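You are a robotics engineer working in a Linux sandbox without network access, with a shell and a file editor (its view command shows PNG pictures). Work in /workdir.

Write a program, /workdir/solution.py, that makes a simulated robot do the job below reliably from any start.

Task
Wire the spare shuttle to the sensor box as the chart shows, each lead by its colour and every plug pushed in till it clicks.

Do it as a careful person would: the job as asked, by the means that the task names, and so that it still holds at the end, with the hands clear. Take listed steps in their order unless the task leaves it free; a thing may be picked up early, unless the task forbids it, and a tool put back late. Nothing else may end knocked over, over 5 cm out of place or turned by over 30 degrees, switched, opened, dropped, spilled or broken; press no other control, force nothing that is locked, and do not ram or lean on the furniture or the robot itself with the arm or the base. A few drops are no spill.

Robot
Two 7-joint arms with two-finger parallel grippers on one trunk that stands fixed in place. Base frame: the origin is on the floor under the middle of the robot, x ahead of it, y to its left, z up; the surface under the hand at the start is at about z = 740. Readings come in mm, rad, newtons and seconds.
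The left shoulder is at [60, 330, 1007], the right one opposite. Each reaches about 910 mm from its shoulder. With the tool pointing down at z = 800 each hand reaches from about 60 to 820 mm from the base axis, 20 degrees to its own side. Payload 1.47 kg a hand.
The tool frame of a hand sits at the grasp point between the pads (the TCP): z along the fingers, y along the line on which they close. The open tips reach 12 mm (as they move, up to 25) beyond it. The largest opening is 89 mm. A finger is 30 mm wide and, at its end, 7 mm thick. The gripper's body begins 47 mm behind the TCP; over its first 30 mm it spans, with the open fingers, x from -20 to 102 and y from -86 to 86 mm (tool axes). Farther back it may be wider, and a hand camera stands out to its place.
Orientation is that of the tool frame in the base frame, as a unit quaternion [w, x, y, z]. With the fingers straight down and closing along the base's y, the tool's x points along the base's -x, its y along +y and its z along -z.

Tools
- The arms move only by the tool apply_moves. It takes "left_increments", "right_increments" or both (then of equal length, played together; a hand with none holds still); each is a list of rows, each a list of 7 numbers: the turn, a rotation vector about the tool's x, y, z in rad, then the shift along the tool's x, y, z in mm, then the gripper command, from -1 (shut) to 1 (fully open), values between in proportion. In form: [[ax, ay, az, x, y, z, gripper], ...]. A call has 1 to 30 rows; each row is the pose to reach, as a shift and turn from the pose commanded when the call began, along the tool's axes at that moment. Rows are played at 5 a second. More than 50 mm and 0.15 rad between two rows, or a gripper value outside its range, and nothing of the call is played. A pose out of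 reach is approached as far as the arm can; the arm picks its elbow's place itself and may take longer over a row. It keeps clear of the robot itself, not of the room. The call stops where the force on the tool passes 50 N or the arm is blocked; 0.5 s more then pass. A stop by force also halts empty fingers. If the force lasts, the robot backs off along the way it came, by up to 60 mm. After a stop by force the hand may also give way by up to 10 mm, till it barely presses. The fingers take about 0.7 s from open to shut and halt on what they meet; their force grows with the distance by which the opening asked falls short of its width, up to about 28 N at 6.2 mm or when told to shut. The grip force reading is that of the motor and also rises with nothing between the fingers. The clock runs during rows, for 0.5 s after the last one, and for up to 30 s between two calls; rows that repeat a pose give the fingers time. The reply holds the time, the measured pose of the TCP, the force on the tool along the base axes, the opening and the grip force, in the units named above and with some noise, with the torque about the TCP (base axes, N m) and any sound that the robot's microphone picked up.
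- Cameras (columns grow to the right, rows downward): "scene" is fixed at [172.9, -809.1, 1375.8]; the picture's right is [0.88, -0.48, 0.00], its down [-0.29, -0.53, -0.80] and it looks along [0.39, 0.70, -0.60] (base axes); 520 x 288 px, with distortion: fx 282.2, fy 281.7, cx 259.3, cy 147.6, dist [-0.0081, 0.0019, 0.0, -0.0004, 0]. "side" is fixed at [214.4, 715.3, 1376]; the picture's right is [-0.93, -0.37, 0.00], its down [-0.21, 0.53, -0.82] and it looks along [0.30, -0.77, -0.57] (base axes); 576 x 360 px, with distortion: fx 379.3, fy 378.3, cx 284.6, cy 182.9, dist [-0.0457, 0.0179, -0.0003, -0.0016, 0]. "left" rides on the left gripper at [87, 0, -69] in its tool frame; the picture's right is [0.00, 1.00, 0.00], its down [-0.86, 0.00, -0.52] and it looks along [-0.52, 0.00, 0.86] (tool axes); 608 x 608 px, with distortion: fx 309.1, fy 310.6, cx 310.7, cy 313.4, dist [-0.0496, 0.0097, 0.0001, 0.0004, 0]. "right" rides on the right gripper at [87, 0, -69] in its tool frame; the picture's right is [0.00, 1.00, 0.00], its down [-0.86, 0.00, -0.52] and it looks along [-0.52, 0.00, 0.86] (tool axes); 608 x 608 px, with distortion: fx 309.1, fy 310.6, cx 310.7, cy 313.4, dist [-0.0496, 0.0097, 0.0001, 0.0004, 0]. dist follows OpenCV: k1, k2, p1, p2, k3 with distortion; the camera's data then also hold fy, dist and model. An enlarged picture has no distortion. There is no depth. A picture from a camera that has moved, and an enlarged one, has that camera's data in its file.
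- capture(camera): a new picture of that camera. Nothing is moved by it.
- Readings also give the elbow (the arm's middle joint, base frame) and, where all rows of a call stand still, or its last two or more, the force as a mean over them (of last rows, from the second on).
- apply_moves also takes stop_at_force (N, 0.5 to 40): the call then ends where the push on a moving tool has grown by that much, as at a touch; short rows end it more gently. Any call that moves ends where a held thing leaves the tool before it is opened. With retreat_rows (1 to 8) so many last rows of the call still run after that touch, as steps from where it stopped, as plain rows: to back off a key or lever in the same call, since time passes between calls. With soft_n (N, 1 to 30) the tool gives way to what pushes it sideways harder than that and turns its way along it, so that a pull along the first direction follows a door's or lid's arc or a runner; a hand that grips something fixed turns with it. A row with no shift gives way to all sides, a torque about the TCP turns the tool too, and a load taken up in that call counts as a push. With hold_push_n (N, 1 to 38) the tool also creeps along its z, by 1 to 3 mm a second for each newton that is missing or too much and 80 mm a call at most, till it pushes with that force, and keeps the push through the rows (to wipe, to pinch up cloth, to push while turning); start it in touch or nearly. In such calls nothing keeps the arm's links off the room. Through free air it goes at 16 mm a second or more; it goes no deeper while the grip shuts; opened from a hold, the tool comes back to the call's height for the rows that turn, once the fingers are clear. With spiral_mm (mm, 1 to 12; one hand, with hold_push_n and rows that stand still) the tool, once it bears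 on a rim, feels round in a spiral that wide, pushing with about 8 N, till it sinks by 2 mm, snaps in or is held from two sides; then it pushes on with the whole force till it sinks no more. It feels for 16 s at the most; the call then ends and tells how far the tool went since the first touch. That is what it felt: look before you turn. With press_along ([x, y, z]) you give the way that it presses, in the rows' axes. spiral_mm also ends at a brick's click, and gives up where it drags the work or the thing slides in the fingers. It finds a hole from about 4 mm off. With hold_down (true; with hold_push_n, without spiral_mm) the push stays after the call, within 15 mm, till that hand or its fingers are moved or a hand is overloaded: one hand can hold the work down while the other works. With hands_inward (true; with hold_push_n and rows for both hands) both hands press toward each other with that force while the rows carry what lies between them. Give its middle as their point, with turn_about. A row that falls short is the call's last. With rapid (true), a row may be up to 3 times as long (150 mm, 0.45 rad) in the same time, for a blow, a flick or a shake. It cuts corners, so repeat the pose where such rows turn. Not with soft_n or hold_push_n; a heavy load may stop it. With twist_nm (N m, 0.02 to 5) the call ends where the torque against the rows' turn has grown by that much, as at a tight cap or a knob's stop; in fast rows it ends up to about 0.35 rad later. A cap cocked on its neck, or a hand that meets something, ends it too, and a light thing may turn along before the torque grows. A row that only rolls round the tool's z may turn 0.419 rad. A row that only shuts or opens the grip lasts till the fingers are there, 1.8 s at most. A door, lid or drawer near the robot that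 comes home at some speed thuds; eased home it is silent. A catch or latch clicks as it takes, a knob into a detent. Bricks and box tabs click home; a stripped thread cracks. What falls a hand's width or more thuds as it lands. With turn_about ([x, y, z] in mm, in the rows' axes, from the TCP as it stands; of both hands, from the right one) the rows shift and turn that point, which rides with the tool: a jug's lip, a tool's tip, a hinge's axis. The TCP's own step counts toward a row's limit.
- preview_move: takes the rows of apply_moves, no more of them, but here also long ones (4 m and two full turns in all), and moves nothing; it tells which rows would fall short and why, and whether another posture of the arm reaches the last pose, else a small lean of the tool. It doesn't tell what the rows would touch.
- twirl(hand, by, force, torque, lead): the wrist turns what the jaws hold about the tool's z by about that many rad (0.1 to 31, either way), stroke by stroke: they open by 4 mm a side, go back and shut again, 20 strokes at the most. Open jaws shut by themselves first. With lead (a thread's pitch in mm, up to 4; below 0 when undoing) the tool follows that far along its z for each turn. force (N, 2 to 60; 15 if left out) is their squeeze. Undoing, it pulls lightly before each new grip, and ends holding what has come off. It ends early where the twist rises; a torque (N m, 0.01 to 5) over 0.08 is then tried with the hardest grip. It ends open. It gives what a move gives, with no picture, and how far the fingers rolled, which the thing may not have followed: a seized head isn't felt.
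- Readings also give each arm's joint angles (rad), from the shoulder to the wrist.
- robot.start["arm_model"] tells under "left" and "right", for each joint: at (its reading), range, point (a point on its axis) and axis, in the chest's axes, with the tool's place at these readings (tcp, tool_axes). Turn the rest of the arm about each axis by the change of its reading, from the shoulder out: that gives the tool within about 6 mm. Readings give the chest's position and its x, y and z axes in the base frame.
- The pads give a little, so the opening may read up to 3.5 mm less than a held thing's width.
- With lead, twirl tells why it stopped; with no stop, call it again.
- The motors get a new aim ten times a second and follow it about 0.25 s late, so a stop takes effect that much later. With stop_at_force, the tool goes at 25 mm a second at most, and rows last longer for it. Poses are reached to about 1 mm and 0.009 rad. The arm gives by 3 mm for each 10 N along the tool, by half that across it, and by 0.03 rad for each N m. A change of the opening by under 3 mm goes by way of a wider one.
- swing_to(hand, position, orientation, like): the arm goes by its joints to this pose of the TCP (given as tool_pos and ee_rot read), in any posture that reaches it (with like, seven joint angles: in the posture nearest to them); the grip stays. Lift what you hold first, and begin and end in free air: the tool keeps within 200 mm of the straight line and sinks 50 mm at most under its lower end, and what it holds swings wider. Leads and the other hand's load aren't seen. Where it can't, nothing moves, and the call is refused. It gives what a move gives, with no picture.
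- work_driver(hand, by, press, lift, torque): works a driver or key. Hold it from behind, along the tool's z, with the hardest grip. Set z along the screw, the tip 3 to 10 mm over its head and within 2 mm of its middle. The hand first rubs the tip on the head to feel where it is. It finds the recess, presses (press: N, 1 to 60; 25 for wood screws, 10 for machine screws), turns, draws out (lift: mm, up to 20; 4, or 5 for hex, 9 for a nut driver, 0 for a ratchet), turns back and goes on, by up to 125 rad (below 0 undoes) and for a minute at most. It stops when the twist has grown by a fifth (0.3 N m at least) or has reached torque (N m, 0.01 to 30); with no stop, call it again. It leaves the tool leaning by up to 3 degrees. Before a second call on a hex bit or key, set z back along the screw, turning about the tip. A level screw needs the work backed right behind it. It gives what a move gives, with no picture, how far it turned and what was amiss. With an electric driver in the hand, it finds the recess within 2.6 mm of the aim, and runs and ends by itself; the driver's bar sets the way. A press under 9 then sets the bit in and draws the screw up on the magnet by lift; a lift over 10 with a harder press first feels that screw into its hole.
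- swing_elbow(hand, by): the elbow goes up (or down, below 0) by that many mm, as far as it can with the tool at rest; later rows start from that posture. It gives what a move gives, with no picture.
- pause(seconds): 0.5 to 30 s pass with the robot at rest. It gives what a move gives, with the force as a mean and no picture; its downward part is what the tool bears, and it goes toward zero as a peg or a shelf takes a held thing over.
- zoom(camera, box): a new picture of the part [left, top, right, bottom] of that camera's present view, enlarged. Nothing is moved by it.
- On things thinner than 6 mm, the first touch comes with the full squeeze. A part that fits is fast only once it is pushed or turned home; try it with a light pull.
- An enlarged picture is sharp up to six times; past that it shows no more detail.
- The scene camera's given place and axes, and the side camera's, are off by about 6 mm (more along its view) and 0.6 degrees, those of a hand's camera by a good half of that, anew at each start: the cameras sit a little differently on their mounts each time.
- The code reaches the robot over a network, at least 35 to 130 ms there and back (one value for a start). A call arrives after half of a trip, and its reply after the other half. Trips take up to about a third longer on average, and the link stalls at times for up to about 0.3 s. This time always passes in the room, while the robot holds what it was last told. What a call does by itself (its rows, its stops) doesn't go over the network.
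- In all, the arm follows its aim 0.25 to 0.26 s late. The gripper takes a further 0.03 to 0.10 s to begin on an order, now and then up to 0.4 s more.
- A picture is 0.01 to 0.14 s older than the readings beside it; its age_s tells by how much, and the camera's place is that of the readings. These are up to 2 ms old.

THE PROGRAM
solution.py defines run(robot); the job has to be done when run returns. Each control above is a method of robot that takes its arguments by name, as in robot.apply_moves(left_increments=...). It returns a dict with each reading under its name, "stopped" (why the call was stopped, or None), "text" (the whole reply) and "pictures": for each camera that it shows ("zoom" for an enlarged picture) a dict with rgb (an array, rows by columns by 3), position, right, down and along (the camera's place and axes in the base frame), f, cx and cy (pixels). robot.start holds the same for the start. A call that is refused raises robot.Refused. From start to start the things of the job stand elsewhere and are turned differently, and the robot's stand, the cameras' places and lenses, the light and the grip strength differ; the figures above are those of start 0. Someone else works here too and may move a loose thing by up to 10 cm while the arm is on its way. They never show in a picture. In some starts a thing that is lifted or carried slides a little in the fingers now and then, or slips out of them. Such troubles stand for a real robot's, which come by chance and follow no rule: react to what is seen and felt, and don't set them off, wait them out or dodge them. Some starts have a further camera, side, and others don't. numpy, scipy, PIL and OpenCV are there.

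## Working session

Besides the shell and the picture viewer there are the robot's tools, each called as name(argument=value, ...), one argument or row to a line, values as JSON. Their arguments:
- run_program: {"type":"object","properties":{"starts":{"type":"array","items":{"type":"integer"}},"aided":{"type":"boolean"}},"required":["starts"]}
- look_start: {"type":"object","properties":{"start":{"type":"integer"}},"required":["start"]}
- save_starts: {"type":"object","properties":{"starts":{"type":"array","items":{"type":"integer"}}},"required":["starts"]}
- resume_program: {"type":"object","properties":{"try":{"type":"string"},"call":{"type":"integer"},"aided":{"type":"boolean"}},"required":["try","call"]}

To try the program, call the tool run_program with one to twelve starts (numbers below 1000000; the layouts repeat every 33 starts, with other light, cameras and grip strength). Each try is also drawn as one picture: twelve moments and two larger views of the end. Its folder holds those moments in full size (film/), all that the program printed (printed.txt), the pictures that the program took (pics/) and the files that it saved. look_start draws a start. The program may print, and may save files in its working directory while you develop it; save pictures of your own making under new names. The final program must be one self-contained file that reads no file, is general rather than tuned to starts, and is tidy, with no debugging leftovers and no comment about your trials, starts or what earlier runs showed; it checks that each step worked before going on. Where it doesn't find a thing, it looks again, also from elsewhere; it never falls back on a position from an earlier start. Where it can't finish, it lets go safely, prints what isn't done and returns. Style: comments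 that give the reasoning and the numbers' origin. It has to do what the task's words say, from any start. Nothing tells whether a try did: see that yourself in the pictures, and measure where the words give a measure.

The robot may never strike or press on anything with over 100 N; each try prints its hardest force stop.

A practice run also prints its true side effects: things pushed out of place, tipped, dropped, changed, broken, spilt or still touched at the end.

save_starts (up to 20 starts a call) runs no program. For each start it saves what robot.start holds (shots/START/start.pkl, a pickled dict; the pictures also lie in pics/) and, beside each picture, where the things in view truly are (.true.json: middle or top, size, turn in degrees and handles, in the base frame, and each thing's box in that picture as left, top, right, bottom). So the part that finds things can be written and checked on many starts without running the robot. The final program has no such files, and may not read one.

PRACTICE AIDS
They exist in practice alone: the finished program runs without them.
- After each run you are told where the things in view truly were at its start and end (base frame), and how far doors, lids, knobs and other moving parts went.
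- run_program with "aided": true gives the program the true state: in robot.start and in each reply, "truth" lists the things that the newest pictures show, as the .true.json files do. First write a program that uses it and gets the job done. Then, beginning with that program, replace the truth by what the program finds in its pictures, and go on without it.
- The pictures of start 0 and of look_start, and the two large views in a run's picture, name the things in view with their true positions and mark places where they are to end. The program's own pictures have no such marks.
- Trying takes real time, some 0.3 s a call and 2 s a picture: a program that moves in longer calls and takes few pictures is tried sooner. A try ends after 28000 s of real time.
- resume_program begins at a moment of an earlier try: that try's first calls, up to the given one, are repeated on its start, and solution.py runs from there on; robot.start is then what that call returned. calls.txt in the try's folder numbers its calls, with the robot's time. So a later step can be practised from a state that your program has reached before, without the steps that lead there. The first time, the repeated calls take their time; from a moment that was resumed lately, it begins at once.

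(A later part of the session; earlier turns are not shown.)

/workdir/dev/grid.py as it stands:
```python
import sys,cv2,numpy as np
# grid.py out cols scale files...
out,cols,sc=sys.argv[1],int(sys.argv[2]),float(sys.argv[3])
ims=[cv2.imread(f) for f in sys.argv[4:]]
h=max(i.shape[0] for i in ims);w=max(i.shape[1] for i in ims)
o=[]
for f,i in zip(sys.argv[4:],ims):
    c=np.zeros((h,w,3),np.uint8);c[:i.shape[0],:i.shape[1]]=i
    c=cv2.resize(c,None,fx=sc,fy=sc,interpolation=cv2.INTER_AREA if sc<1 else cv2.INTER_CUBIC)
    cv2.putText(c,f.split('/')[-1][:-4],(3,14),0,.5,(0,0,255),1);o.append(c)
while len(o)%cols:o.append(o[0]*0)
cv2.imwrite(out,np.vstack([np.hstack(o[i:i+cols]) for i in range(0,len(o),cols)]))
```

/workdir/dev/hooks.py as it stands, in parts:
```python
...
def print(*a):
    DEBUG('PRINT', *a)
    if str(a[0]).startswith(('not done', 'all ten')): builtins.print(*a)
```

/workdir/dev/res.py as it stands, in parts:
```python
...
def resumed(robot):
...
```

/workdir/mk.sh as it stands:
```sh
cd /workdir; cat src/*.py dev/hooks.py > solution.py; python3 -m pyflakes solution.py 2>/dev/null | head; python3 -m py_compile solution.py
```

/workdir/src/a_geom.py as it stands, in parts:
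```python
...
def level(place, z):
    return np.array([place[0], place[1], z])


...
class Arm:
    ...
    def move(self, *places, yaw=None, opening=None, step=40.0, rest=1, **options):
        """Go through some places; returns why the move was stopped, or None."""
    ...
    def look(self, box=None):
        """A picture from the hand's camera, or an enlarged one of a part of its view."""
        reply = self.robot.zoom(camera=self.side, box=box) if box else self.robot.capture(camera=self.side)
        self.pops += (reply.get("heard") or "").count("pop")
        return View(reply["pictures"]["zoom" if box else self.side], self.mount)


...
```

```bash
cd /workdir && cut -c1-170 runs/020_start9/log.txt | grep -v ' held \| push \| descend ' | head -75; python3 dev/grid.py dev/g.png 2 0.9 runs/020_start9/map0[1-9].jpg runs/020_start9/map1[0-1].jpg
```

```text
[6 t11] row 6.66 [584. -30. 780.] 0.01
[45 t56] bench 14 [584.9 -29.5 780. ] -0.0 True
[48 t60] PRINT chart: yellow 1 - HOME SENSOR, blue 2 - VALVE OUT, orange 3 - PART SENSOR, black 4 - VALVE BACK, green 5 - END SENSOR
[57 t72] SCENE [] [] 10
[57 t72] harms {'yel>ora': 2.8, 'yel>blu': 0.2, 'ora>yel': 0.8, 'ora>blu': 0.2, 'ora>bla': 1.0, 'gre>yel': 0.7, 'gre>ora': 0.7, 'gre>blu': 0.2, 'blu>yel': 1.0, 'blu>bla':
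[57 t72] STEP orange PART SENSOR [ 442.7 -176.8] 18.09 1.0 ('right', 0, 0.7)
[61 t77] close [ 443.4 -175.7] 18.48 1.0 0.0 0.0
[69 t97] carry [-1.4 -0.6 -1.1] 14.6 False 
[86 t121] SCENE ['PART SENSOR'] [] 9
[86 t121] harms {'yel>ora': 1.8, 'yel>blu': 0.2, 'yel>bla': 0.5, 'ora>yel': 1.8, 'ora>blu': 0.2, 'ora>bla': 1.0, 'gre>yel': 0.7, 'gre>ora': 0.9, 'gre>blu': 0.2, 'blu>yel'
[86 t121] STEP yellow HOME SENSOR [473.2 -85.3] 7.67 1.0 ('right', 0, 0.7)
[90 t126] close [472.8 -84.9] 8.07 1.0 0.0 0.0
[98 t147] carry [-0.1 -0.5  0.3] 14.7 False 
[116 t172] SCENE ['HOME SENSOR', 'PART SENSOR'] [] 8
[116 t172] harms {'yel>ora': 1.3, 'yel>blu': 0.2, 'ora>yel': 0.8, 'ora>blu': 0.2, 'ora>bla': 1.0, 'gre>ora': 1.2, 'gre>blu': 0.2, 'blu>yel': 1.1, 'bla>yel': 0.9, 'bla>ora
[116 t172] STEP orange 3 [405.3 -63.4] 74.47 1.0 ('left', 0, 0.7)
[120 t179] close [406.3 -62.6] 74.21 1.0 0.0 0.0
[128 t200] carry [-0.2 -2.4 -0.7] 14.6 False 
[145 t226] SCENE ['3', 'HOME SENSOR', 'PART SENSOR'] [('bla', 0.74)] 7
[145 t226] harms {'yel>blu': 0.2, 'yel>bla': 0.2, 'gre>blu': 0.2, 'blu>yel': 1.1, 'bla>yel': 0.9, 'bla>blu': 1.2}
[145 t226] STEP yellow 1 [539.7  11.5] 7.6 1.0 ('left', 0, 0.7)
[149 t233] close [538.   11.7] 7.82 1.0 0.0 0.0
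[157 t249] carry [-0.4  0.9 -1.4] 15.1 False 
[174 t274] SCENE ['1', '3', 'HOME SENSOR', 'PART SENSOR'] [('bla', 0.8)] 6
[174 t274] harms {'gre>blu': 0.2, 'bla>blu': 1.2}
[174 t274] STEP blue 2 [419.3 163.3] 4.0 1.0 ('left', 0, 0.7)
[178 t280] close [419.3 164. ] 5.0 1.0 0.0 0.0
[186 t302] carry [-1.3 -0.6  0.1] 14.6 False 
[195 t314] NOTE let_go stopped [569.1   9.  809.2]
[206 t327] SCENE ['1', '2', '3', 'HOME SENSOR', 'PART SENSOR'] [('bla', 0.73)] 5
[206 t327] harms {'blu>bla': 0.3, 'bla>blu': 2.1}
[206 t327] STEP blue VALVE OUT [486.  123.6] -11.79 0.97 ('left', 0, 0.7)
[210 t333] close [484.9 125.7] -11.14 1.0 18.3 78.79
[210 t333] plans [(np.float64(11.69), 62), (np.float64(11.61), 59), (np.float64(4.52), 4)]
[210 t333] pull blue 4 [450.8 131.2] -13.59 [373.9 169.2] -22.12 left 0
[213 t337] cable [447.1 132.8  -0.2] [167.9 161.2 160.6 161.5 160.7 160.2]
[213 t337] plans [(np.float64(11.69), 62), (np.float64(11.61), 59), (np.float64(4.66), 8)]
[213 t337] pull blue 8 [435.2 134.9] -10.59 [395.7 181.1] -32.48 left 0
[216 t340] cable [439.2 134.2  -0.2] [164.5 164.2 165.6 164.9 164.5 164.1]
[216 t340] plans [(np.float64(11.69), 62), (np.float64(11.61), 59), (np.float64(4.82), 12)]
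[216 t340] pull blue 12 [419.4 137.3] -9.99 [343.8 180. ] -21.61 left 0
[219 t344] cable [407.6 139.3  -0.1] [160.9 160.4 161.2 159.7 158.9 157.7]
[219 t344] STEP green 5 [ 499.2 -354.3] -37.25 0.99 ('right', 0, 0.7)
[223 t349] close [ 499.6 -354.3] -37.6 1.0 0.0 0.0
[232 t374] carry [ 0.1 -3.6  0.8] 14.8 False 
[249 t398] SCENE ['1', '2', '3', '5', 'HOME SENSOR', 'PART SENSOR'] [('bla', 0.8)] 4
[249 t398] harms {'blu>bla': 0.3, 'bla>blu': 2.1}
[249 t398] STEP green END SENSOR [ 444.2 -474.7] -67.83 1.0 ('right', 0, 0.7)
[253 t404] close [ 444.2 -474.5] -67.6 1.0 0.0 0.0
[261 t423] carry [-1.8  0.4  0.1] 15.0 False 
[279 t450] SCENE ['1', '2', '3', '5', 'END SENSOR', 'HOME SENSOR', 'PART SENSOR'] [('bla', 0.72)] 3
[279 t450] harms {'blu>bla': 0.3, 'bla>blu': 2.1}
[279 t450] STEP blue VALVE OUT [486.4 123.4] -12.44 0.98 ('left', 0, 0.7)
[283 t456] close [484.9 125.5] -11.48 1.0 21.04 80.07
[283 t456] plans [(np.float64(6.92), 56), (np.float64(4.51), 4)]
[283 t456] pull blue 4 [451.2 131.2] -13.64 [409.6 172.3] -32.44 left 0
[286 t460] cable [447.5 132.7  -0.2] [163.9 160.1 159.7 159.6 157.8 158.1]
[286 t460] plans [(np.float64(6.92), 56), (np.float64(4.66), 8)]
[286 t460] pull blue 8 [435.7 134.8] -10.64 [396.3 181.2] -32.68 left 0
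[289 t463] cable [439.7 134.3  -0.2] [156.7 157.3 160.2 159.5 158.6 157.7]
[289 t463] plans [(np.float64(6.92), 56), (np.float64(4.82), 12)]
[289 t463] pull blue 12 [419.9 137.5] -9.44 [344.4 180.5] -21.91 left 0
[292 t466] cable [408.  139.   -0.1] [163.7 164.  163.6 162.9 159.2 158.2]
[292 t466] STEP black VALVE BACK [546.9 101.5] -11.1 0.99 ('left', 0, 0.7)
[295 t469] close [545.9 102.2] -11.21 1.0 100.0 0.0
[295 t469] plans [(np.float64(5.22), 4)]
[295 t469] pull black 4 [511.6 108.4] -11.1 [446.7  67.2] 18.9 left 0
[298 t473] cable [511.7 108.6  -0.2] [263.3 356.4 463.8 567.  669.7 756.4]
[298 t473] plans [(np.float64(5.65), 8), (np.float64(5.64), 11), (np.float64(5.43), 14)]
[298 t473] pull black 14 [472.3 115.9] -13.8 [388.8 296.4] -50.94 left 1
[303 t482] cable [461.3 121.3  -0.3] [796.5 765.3 714.3 627.8 532.5 428.5]
[303 t482] plans [(np.float64(5.65), 8)]
[303 t482] pull black 8 [495.9 111.5] -10.8 [382.   75.6] 8.9 left 0
[308 t492] cable [503.9 110.8  -0.2] [449.5 560.1 671.6 763.5 804.6 804.3]
[308 t492] STEP black 4 [517.3 -39.6] -20.75 0.72 ('right', 0, 0.7)
```

View /workdir/dev/g.png

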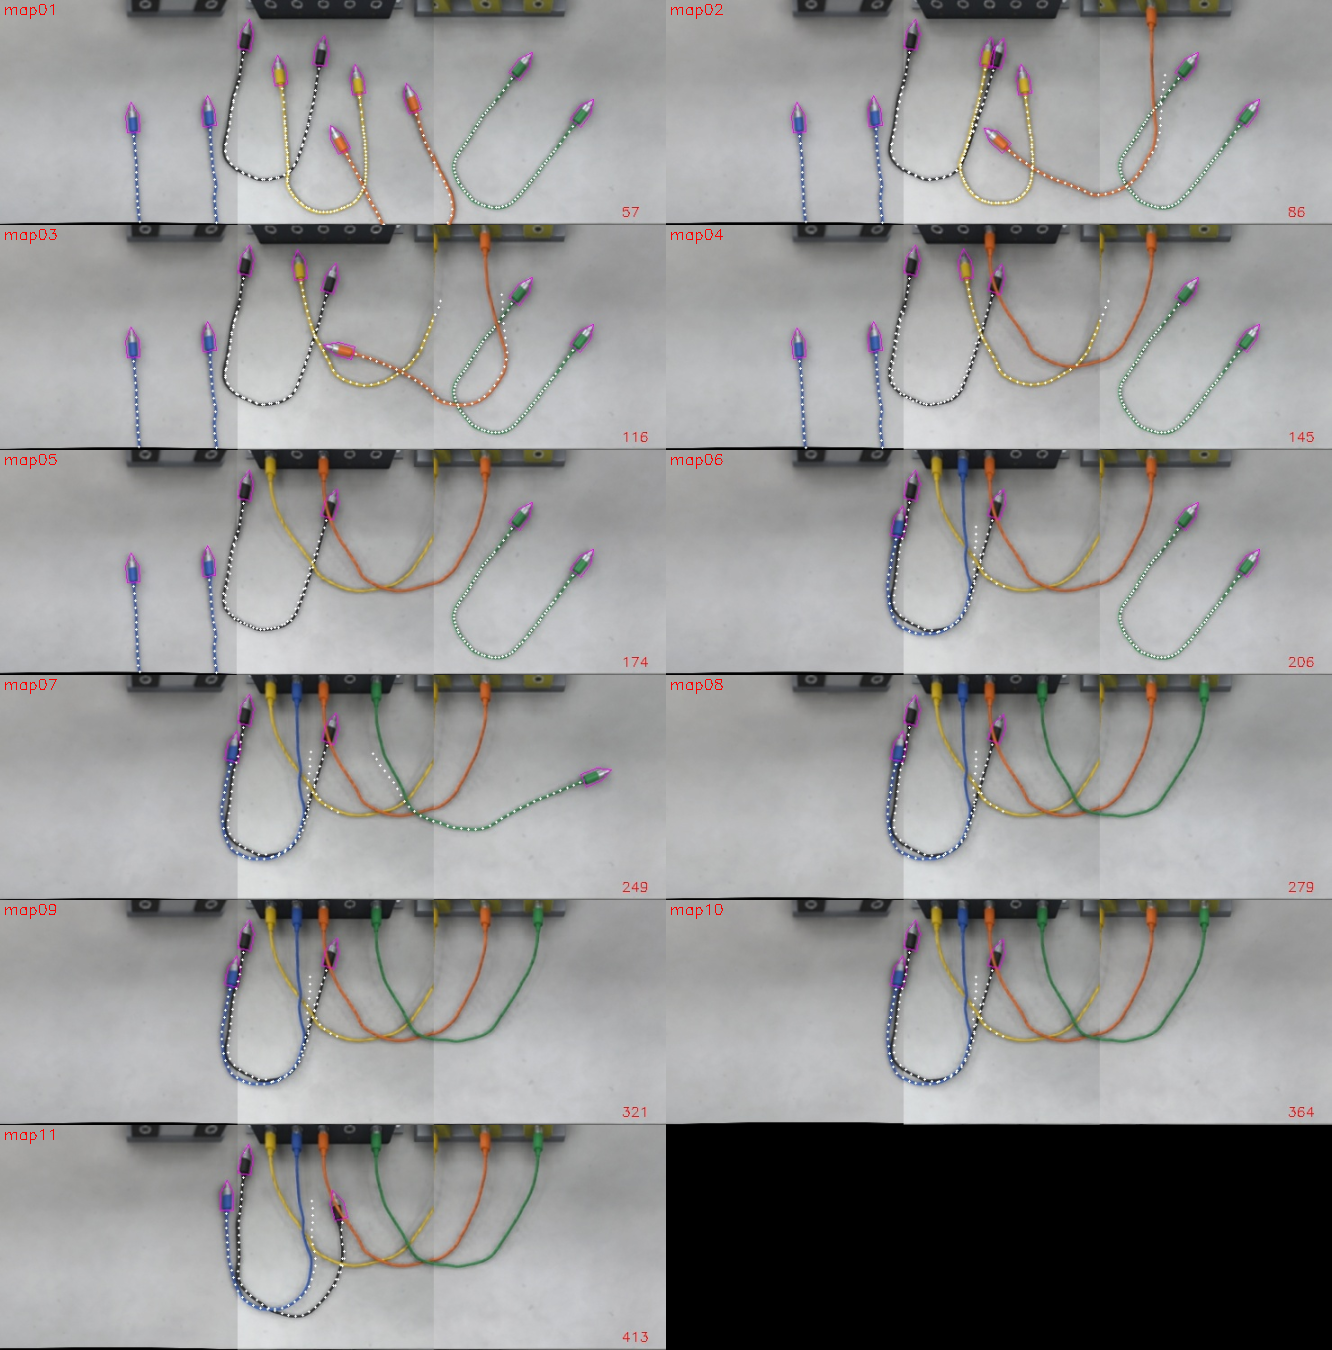

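```bash
cd /workdir && grep -n '^\[1[7-9][0-9] \|^\[20[0-9] ' runs/020_start15/log.txt | cut -c1-170; sed -n '190,200p' runs/020_start15/calls.txt | cut -c1-250; sed -n '190,198p' runs/020_start9/calls.txt | cut -c1-250; ls runs/020_start9/pics | head -60 | tr '\n' ' '; ls runs/020_start15/*.jpg | tr '\n' ' '; cat dev/data.py | head -40
```

```text
40:[176 t281] SCENE ['1', '5', 'HOME SENSOR', 'VALVE BACK'] [('ora', 0.78)] 6
41:[176 t281] harms {'ora>gre': 2.2, 'ora>blu': 0.3, 'ora>bla': 1.1, 'gre>blu': 0.3, 'blu>bla': 0.7, 'bla>blu': 0.3}
42:[176 t281] STEP black 4 [485.7 126.4] 2.44 1.0 ('left', 0, 0.7)
43:[180 t286] close [484.9 126.6] 2.36 1.0 0.0 0.0
44:[184 t293] descend 0.0 [-0. -0.] True
45:[187 t295] held 14.8 1.1 1.2 [] -1
46:[188 t303] carry [ 0.4 -0.5 -0.2] 14.8 False 
47:[189 t303] held 14.8 1.0 0.95 [] -1
48:[194 t311] push False [11.1 -0.2  0. ] snap
49:[196 t314] NOTE let_go stopped [569.2  79.8 805.2]
50:[199 t318] NOTE stop call stopped (left hand): the held thing left the tool; the commanded pose is now the measured one
51:[199 t319] PRINT the left arm was stopped on its way: stopped (left hand): the held thing left the tool; the commanded pose is now the measured one
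190 304.1 s apply_moves
191 305.1 s apply_moves
192 306.1 s apply_moves
193 307.0 s apply_moves
194 311.0 s apply_moves
195 313.2 s apply_moves
196 314.4 s apply_moves
197 316.3 s apply_moves
198 317.7 s apply_moves
199 318.9 s swing_to
200 320.6 s swing_to
190 304.6 s apply_moves
191 305.6 s apply_moves
192 306.6 s apply_moves
193 310.5 s apply_moves
194 312.7 s apply_moves
195 314.0 s apply_moves
196 315.4 s apply_moves
197 316.7 s apply_moves
198 319.2 s swing_to
000_left.json 000_left.png 000_right.json 000_right.png 000_scene.json 000_scene.png 000_side.json 000_side.png 007_left.json 007_left.png 008_right.json 008_right.png 013_left.json 013_left.png 016_left.json 016_left.png 020_left.json 020_left.png 023_left.json 023_left.png 027_left.json 027_left.png 030_left.json 030_left.png 035_right.json 035_right.png 039_right.json 039_right.png 042_right.json 042_right.png 046_right.json 046_right.png 049_right.json 049_right.png 053_right.json 053_right.png 058_right.json 058_right.png 061_right.json 061_right.png 065_left.json 065_left.png 069_right.json 069_right.png 074_right.json 074_right.png 082_zoom.json 082_zoom.png 085_zoom.json 085_zoom.png 097_right.json 097_right.png 101_left.json 101_left.png 104_right.json 104_right.png 109_right.json 109_right.png 117_zoom.json 117_zoom.png runs/020_start15/held254.jpg runs/020_start15/held257.jpg runs/020_start15/map01.jpg runs/020_start15/map02.jpg runs/020_start15/map03.jpg runs/020_start15/map04.jpg runs/020_start15/map05.jpg runs/020_start15/map06.jpg runs/020_start15/map07.jpg runs/020_start15/map08.jpg runs/020_start15/map09.jpg runs/020_start15/map10.jpg runs/020_start15/map11.jpg runs/020_start15/map12.jpg runs/020_start15/map13.jpg runs/020_start15/map14.jpg runs/020_start15/map15.jpg import sys,glob,json,pickle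,numpy as np,cv2
exec(''.join(open(f).read() for f in sorted(glob.glob('/workdir/src/*.py'))))
def ldpic(f):
    p=json.load(open(f[:-4]+'.json'));p['rgb']=cv2.imread(f)[...,::-1].copy();return p
def records(run):
    R=pickle.load(open(run+'/records.pkl','rb'))
    F=[f for f in sorted(glob.glob(run+'/pics/*.png')) if not f.split('/')[-1].startswith('000_')]
    assert len(R)==len(F),(len(R),len(F))
    for r,f in zip(R,F): r['file']=f; r['run']=run
    return R
def view(r): return View(ldpic(r['file']),r['mount'])
def sheet(ims,cols,out='/workdir/dev/g.png',scale=1):
    h=max(i.shape[0] for i in ims);w=max(i.shape[1] for i in ims); o=[]
    for i in ims:
        c=np.zeros((h,w,3),np.uint8);c[:i.shape[0],:i.shape[1]]=i if i.ndim==3 else i[...,None]; o.append(cv2.resize(c,None,fx=scale,fy=scale,interpolation=cv2.INTER_AREA))
    while len(o)%cols:o.append(o[0]*0)
    cv2.imwrite(out,np.vstack([np.hstack(o[i:i+cols]) for i in range(0,len(o),cols)])[...,::-1])
def label(im,t,y=16,c=(255,0,0),s=.55):
    im=np.ascontiguousarray(im); cv2.putText(im,t,(3,y),0,s,c,1,cv2.LINE_AA); return im
```

```bash
cd /workdir && cat > dev/x_letgo.py <<'EOF'

def run(robot):
    job = resumed(robot); arm = job.arms["left"]
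    def show(tag):
        r = arm.reply
        builtins.print(tag, arm.place, arm.width, r["left_ft_force"], r["left_wrist_torque"], r.get("stopped"), r.get("heard"))
    show("start")
    arm.move(opening=26, rest=2); show("open")
    for z in (802, 805, 808, 812, 818, 826, 840):
        arm.move(level(arm.place, z), step=3, rest=2); show(z)
        if z in (805, 812): arm.look()
EOF
sh mk.sh && python3 dev/res.py 020_start15 194 dev/x_letgo.py
```

```text
(no output)
```

resume_program(
  try="020_start15",
  call=194,
)

```text
start 15: the program ran to its end; ended at 323 s after 10 calls; force stops 0; side effects: none; picture: runs/021_start15/film.png
truly, at the start (base frame, mm): yellow lead middle [343.0, 92.0, 744.0]; yellow plug middle [461.0, 188.0, 747.0], turned -76.0 degrees; yellow plug middle [492.0, 62.0, 747.0], turned -76.0 degrees; blue lead middle [269.0, 509.0, 741.0]; blue plug middle [420.0, 505.0, 747.0], turned -116.0 degrees; blue plug middle [365.0, 390.0, 747.0], turned -116.0 degrees; orange lead middle [270.0, 1.0, 742.0]; orange plug middle [358.0, 125.0, 747.0], turned -61.0 degrees; orange plug middle [421.0, 14.0, 747.0], turned -61.0 degrees; black lead middle [310.0, 199.0, 744.0]; black plug middle [434.0, 258.0, 747.0], turned -80.0 degrees; black plug middle [457.0, 133.0, 747.0], turned -80.0 degrees; green lead middle [262.0, -198.0, 741.0]; green plug middle [408.0, -158.0, 747.0], turned -99.0 degrees; green plug middle [388.0, -283.0, 747.0], turned -99.0 degrees; wiring chart middle [795.0, 133.0, 899.0], turned -85.0 degrees
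truly, at the end (base frame, mm): yellow lead middle [446.0, 66.0, 762.0]; yellow plug middle [569.0, 200.0, 780.0], turned -90.0 degrees; yellow plug middle [570.0, -75.0, 780.0], turned -90.0 degrees; blue lead middle [269.0, 509.0, 741.0]; blue plug middle [420.0, 505.0, 747.0], turned -116.0 degrees; blue plug middle [365.0, 390.0, 747.0], turned -116.0 degrees; orange lead middle [282.0, -4.0, 742.0]; orange plug middle [402.0, 61.0, 748.0], turned -83.0 degrees; orange plug middle [421.0, 18.0, 748.0], turned -62.0 degrees; black lead middle [445.0, 219.0, 760.0]; black plug middle [569.0, 320.0, 780.0], turned -90.0 degrees; black plug middle [569.0, 80.0, 780.0], turned -90.0 degrees; green lead middle [411.0, 3.0, 754.0]; green plug middle [569.0, 40.0, 780.0], turned -90.0 degrees; green plug middle [523.0, -33.0, 748.0], turned -74.0 degrees; wiring chart middle [795.0, 133.0, 899.0], turned -85.0 degrees
start [562.   80.2 799.7] 14.6 [-16.5, 5.2, 7.2] [0.1, 0.08, 0.15] None snap
open [562.   80.2 799.7] 25.7 [-0.7, 0.0, 0.1] [0.01, 0.05, 0.02] None None
802 [569.   79.8 800.9] 26.2 [-2.9, 0.3, 0.6] [0.01, -0.06, 0.02] None None
805 [569.2  79.5 803.8] 25.7 [-2.8, 0.1, -1.5] [-0.04, -0.02, 0.04] None None
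808 [569.2  79.9 808.1] 25.7 [-4.6, -0.1, -2.2] [-0.02, -0.07, 0.02] None None
812 [570.1  79.3 813.6] 25.7 [-3.2, 0.0, -1.1] [0.0, 0.05, 0.01] None None
818 [569.9  79.7 817.7] 25.7 [-1.2, -0.1, -0.7] [0.01, 0.03, 0.03] None None
826 [569.9  79.7 825.7] 25.7 [1.6, 1.0, -0.2] [0.01, -0.03, -0.02] None None
840 [569.9  80.4 840.5] 25.7 [0.1, 0.3, 0.6] [0.02, 0.0, 0.01] None None
```

```bash
cd /workdir && for s in 5 11 12 13 15; do echo == $s; grep -h 'STEP\| close\| plans\| pull \| cable ' runs/020_start$s/log.txt | sed 's/np.float64//g' | grep -v 'close.* 0.0 0.0$' | cut -c1-130 | awk '/STEP/{s=$0; next} {if(s){print s; s=""}; print}'; done | head -150
```

```text
== 5
[323 t532] STEP blue 2 [521.9 146.2] -8.67 0.87 ('left', 0, 0.7)
[327 t538] close [520.7 144.2] -12.25 0.7 190.68 79.2
[327 t538] plans [((0.72), 12)]
[327 t538] pull blue 12 [454.7 156.7] -11.67 [370.7 169.7] -8.84 left 0
[330 t542] cable [454.9 157.7  -0.2] [0. 0. 0. 0. 0. 0.]
[336 t551] cable width 3.6
[349 t574] STEP blue 2 [443.3 143. ] -30.73 1.0 ('left', 0, 0.7)
[353 t581] close [442.7 144. ] -30.12 1.0 7.72 0.16
== 11
[147 t238] STEP yellow HOME SENSOR [606.    9.3] 4.94 1.0 0
[147 t238] plans [((1.81), 28)]
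[147 t238] pull yellow 28 [474.9  14.4] -15.46 [442.2 -43.1] 17.76 right 0
[151 t247] cable [475.   14.7  -0.3] [11.3  0.   0.   0.   0.   0. ]
[157 t258] cable width 3.3
[228 t385] STEP green 5 [ 551.1 -136.9] 18.5 1.0 ('right', 0, 0.7)
[232 t392] close [ 550.7 -137.5] 17.81 1.0 22.5 0.0
[232 t392] plans [((0.96), 14)]
[232 t392] pull green 14 [ 479.8 -163. ] 20.9 [ 399.9 -192.2] 20.08 right 0
[235 t396] cable [ 479.5 -162.2    0.4] [4.6 0.  0.  0.  0.  0. ]
[241 t406] cable width 4.2
[313 t543] STEP black VALVE BACK [648.4 332.1] 36.6 1.0 ('left', 0, 0.7)
[317 t548] close [647.8 332.3] 37.22 0.97 100.0 0.0
[317 t548] plans [((0.42), 5)]
[317 t548] pull black 5 [616.3 308.3] 36.6 [576.9 296.3] 26.6 left 0
[320 t552] cable [616.4 308.1   0.7] [0. 0. 0. 0. 0. 0.]
[326 t562] cable width 3.6
[368 t633] STEP blue 2 [603.6 403. ] -17.35 1.0 0
[368 t633] plans [((0.31), 4)]
[368 t633] pull blue 4 [569.2 413.7] -16.75 [531.  425.7] -17.35 left 2
[373 t646] cable [569.1 413.5  -0.3] [0. 0. 0. 0. 0. 0.]
[379 t656] cable width 6.5
== 12
[58 t72] STEP orange PART SENSOR [508. -98.] 7.48 1.0 ('right', 0, 0.7)
[62 t79] close [509.3 -97.7] 7.4 1.0 0.0 44.87
[117 t175] STEP yellow 1 [626.2  -4.1] 5.81 1.0 0
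[117 t175] plans [((0.29), 4)]
[117 t175] pull yellow 4 [590.4  -7.9] 7.01 [550.6 -12.2] 6.15 right 0
[121 t185] cable [590.4  -8.2   0.1] [0. 0. 0. 0. 0. 0.]
[127 t194] cable width 6.3
[169 t266] STEP orange 3 [477.8  39.9] 76.5 0.99 ('left', 0, 0.7)
[173 t272] close [478.4  40.7] 76.19 1.0 0.0 9.77
[228 t366] STEP green 5 [ 594.7 -239.5] -0.4 0.91 ('right', 0, 0.7)
[232 t373] close [ 595.5 -237.7] 0.0 0.61 411.53 32.15
[232 t373] plans [((0.92), 17)]
[232 t373] pull green 17 [ 506.9 -235.1] -0.4 [ 407.  -230.1] -2.85 right 0
[235 t376] cable [ 506.9 -237.4    0. ] [0. 0. 0. 0. 0. 0.]
[241 t386] cable width 3.3
[254 t410] STEP green 5 [ 497.3 -214.4] 6.5 0.99 ('right', 0, 0.7)
[258 t416] close [ 498.1 -214.6] 5.43 1.0 0.54 12.33
[340 t561] STEP blue 2 [594.2 355.8] -34.07 1.0 0
[340 t561] plans [((0.36), 4)]
[340 t561] pull blue 4 [564.3 375.8] -32.87 [531. 398.] -33.74 left 2
[345 t573] cable [564.4 376.   -0.6] [0. 0. 0. 0. 0. 0.]
[351 t582] cable width 6.5
== 13
[146 t234] STEP black VALVE BACK [455.6 159.9] 7.5 0.96 ('left', 0, 0.7)
[150 t239] close [454.8 158.9] 7.5 0.94 294.41 271.42
[150 t239] plans [((4.73), 46), ((4.39), 4)]
[150 t239] pull black 4 [419.9 154.8] 9.3 [364.6 162.8] -1.83 left 0
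[153 t243] cable [420.  154.6   0.1] [170.1 170.1 169.9 170.  167.1 166.3]
[153 t243] plans [((4.73), 46), ((4.54), 8)]
[153 t243] pull black 8 [404.2 152.1] 10.5 [348.6 162.4] -1.35 left 0
[156 t246] cable [396.3 150.8   0.2] [171.1 169.2 167.1 165.5 164.3 164.5]
[156 t246] plans [((4.73), 46), ((4.69), 12)]
[156 t246] pull black 12 [388.4 149.2] 10.5 [349.5 180.3] -10.91 left 0
[159 t250] cable [376.6 147.3   0.2] [164.  162.9 160.2 159.  158.2 155.5]
[219 t352] STEP black VALVE BACK [454.9 159.3] 8.43 0.94 ('left', 0, 0.7)
[223 t356] close [455.2 158.1] 6.4 0.97 302.59 275.07
[223 t356] plans [((5.27), 46), ((5.08), 43), ((4.39), 4)]
[223 t356] pull black 4 [419.3 154.2] 8.13 [364.  162.3] -1.9 left 0
[226 t360] cable [399.5 151.1   0.2] [171.7 172.7 169.5 166.7 165.  162.5]
[226 t360] plans [((5.27), 46), ((5.08), 43), ((4.56), 8)]
[226 t360] pull black 8 [403.5 151.5] 10.53 [364.7 177.4] -11.34 left 0
[229 t364] cable [403.5 151.7   0.2] [168.6 167.8 165.3 166.2 164.3 164. ]
[229 t364] plans [((5.27), 46), ((5.08), 43), ((4.69), 12)]
[229 t364] pull black 12 [387.8 148.5] 10.83 [316.9 161.4] -0.87 left 0
[232 t367] cable [379.9 147.4   0.2] [164.3 162.2 164.  162.2 160.7 161.7]
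[232 t367] STEP yellow 1 [465.9 143.8] 4.91 0.98 ('left', 0, 0.7)
[235 t370] close [464.8 142.4] 4.33 1.0 503.84 217.44
[235 t370] plans [((3.1), 47), ((2.77), 50), ((2.72), 53)]
[235 t370] pull yellow 53 [261.1  69.8] 78.11 [290.5 -64.2] 49.86 left 0
[238 t375] cable [260.4  70.1   1.3] [0. 0. 0. 0. 0. 0.]
[244 t385] cable width 3.5
[257 t413] STEP black VALVE BACK [437.  142.9] 47.2 1.0 ('left', 0, 0.7)
[261 t418] close [436.6 141.7] 46.94 1.0 29.95 0.0
[261 t418] plans [((1.18), 11)]
[261 t418] pull black 11 [394.2  95.3] 47.5 [343.2  69.7] 37.95 left 0
[264 t422] cable [397.1  98.1   0.9] [10.5  0.   2.3  5.3 11.5 19.8]
[270 t432] cable width 4.0
[312 t510] STEP yellow 1 [450.1  94.8] 35.41 1.0 ('left', 0, 0.7)
[316 t515] close [449.   93.7] 35.41 1.0 2.84 0.0
[401 t673] STEP yellow HOME SENSOR [518.3  41.1] 6.71 0.87 ('right', 0, 0.7)
[405 t681] close [517.3  41.1] 6.5 0.62 521.65 20.14
[405 t681] plans [((1.24), 22)]
[405 t681] pull yellow 22 [410.6  41. ] -9.49 [295.3  40.9] 0.05 left 0
[409 t690] cable [410.6  41.2  -0.2] [4.3 0.  0.  0.  0.  0. ]
[415 t700] cable width 3.8
[428 t725] STEP yellow HOME SENSOR [405.4  32.7] -3.49 1.0 ('right', 0, 0.7)
[432 t732] close [406.2  32.9] -2.71 1.0 23.37 51.49
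[432 t732] plans [((0.28), 4)]
[432 t732] pull yellow 4 [369.4  34.9] -5.29 [329.5  37.3] -3.49 left 0
[436 t740] cable [369.4  35.1  -0.1] [0. 0. 0. 0. 0. 0.]
[442 t750] cable width 3.9
[455 t772] STEP yellow HOME SENSOR [383.   15.4] -20.8 1.0 ('right', 0, 0.7)
[459 t778] close [384.1  15.4] -20.58 1.0 0.09 0.0
== 15
[275 t460] STEP blue VALVE OUT [469.5 144.4] -55.67 0.83 ('left', 2, 0.0)
[280 t471] close [471.5 144.4] -55.5 0.51 500.63 198.09
[280 t471] plans [((0.43), 4)]
[280 t471] pull blue 4 [449.4 174.3] -55.67 [427.  207.4] -56.0 left 2
[283 t475] cable [445.8 181.4  -0.9] [27.9  7.1  0.   0.   0.   0. ]
[289 t484] cable width 3.7
[304 t512] STEP blue VALVE OUT [466.  172.5] -53.0 0.99 ('left', 2, 0.0)
[309 t524] close [464.5 178. ] -49.5 0.88 35.95 0.19
[309 t524] plans [((0.44), 5)]
[309 t524] pull blue 5 [441.8 204.3] -51.5 [417.5 236.1] -52.7 left 2
[312 t528] cable [442.5 204.8  -0.9] [0. 0. 0. 0. 0. 0.]
[318 t537] cable width 6.5
[366 t634] STEP orange PART SENSOR [417.9  15.6] 34.36 0.94 ('right', 0, 0.7)
[370 t642] close [418.5  17.2] 33.75 0.96 194.72 174.77
[370 t642] plans [((0.85), 12)]
[370 t642] pull orange 12 [360.3 -20. ] 32.86 [287.7 -64.8] 31.71 right 0
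[373 t645] cable [360.5 -20.4   0.6] [5.3 0.  0.  0.  0.  0. ]
[379 t655] cable width 4.1
[421 t732] STEP orange 3 [421.4  43.6] 5.4 0.94 ('left', 0, 0.7)
[425 t738] close [422.   44.3] 5.62 0.95 200.32 176.38
[425 t738] plans [((0.57), 8)]
[425 t738] pull orange 8 [370.5  34.2] 21.9 [307.1   1. ] 20.47 left 0
[428 t742] cable [370.6  33.9   0.4] [7.7 0.  0.  0.  0.  0. ]
[434 t751] cable width 4.0
```

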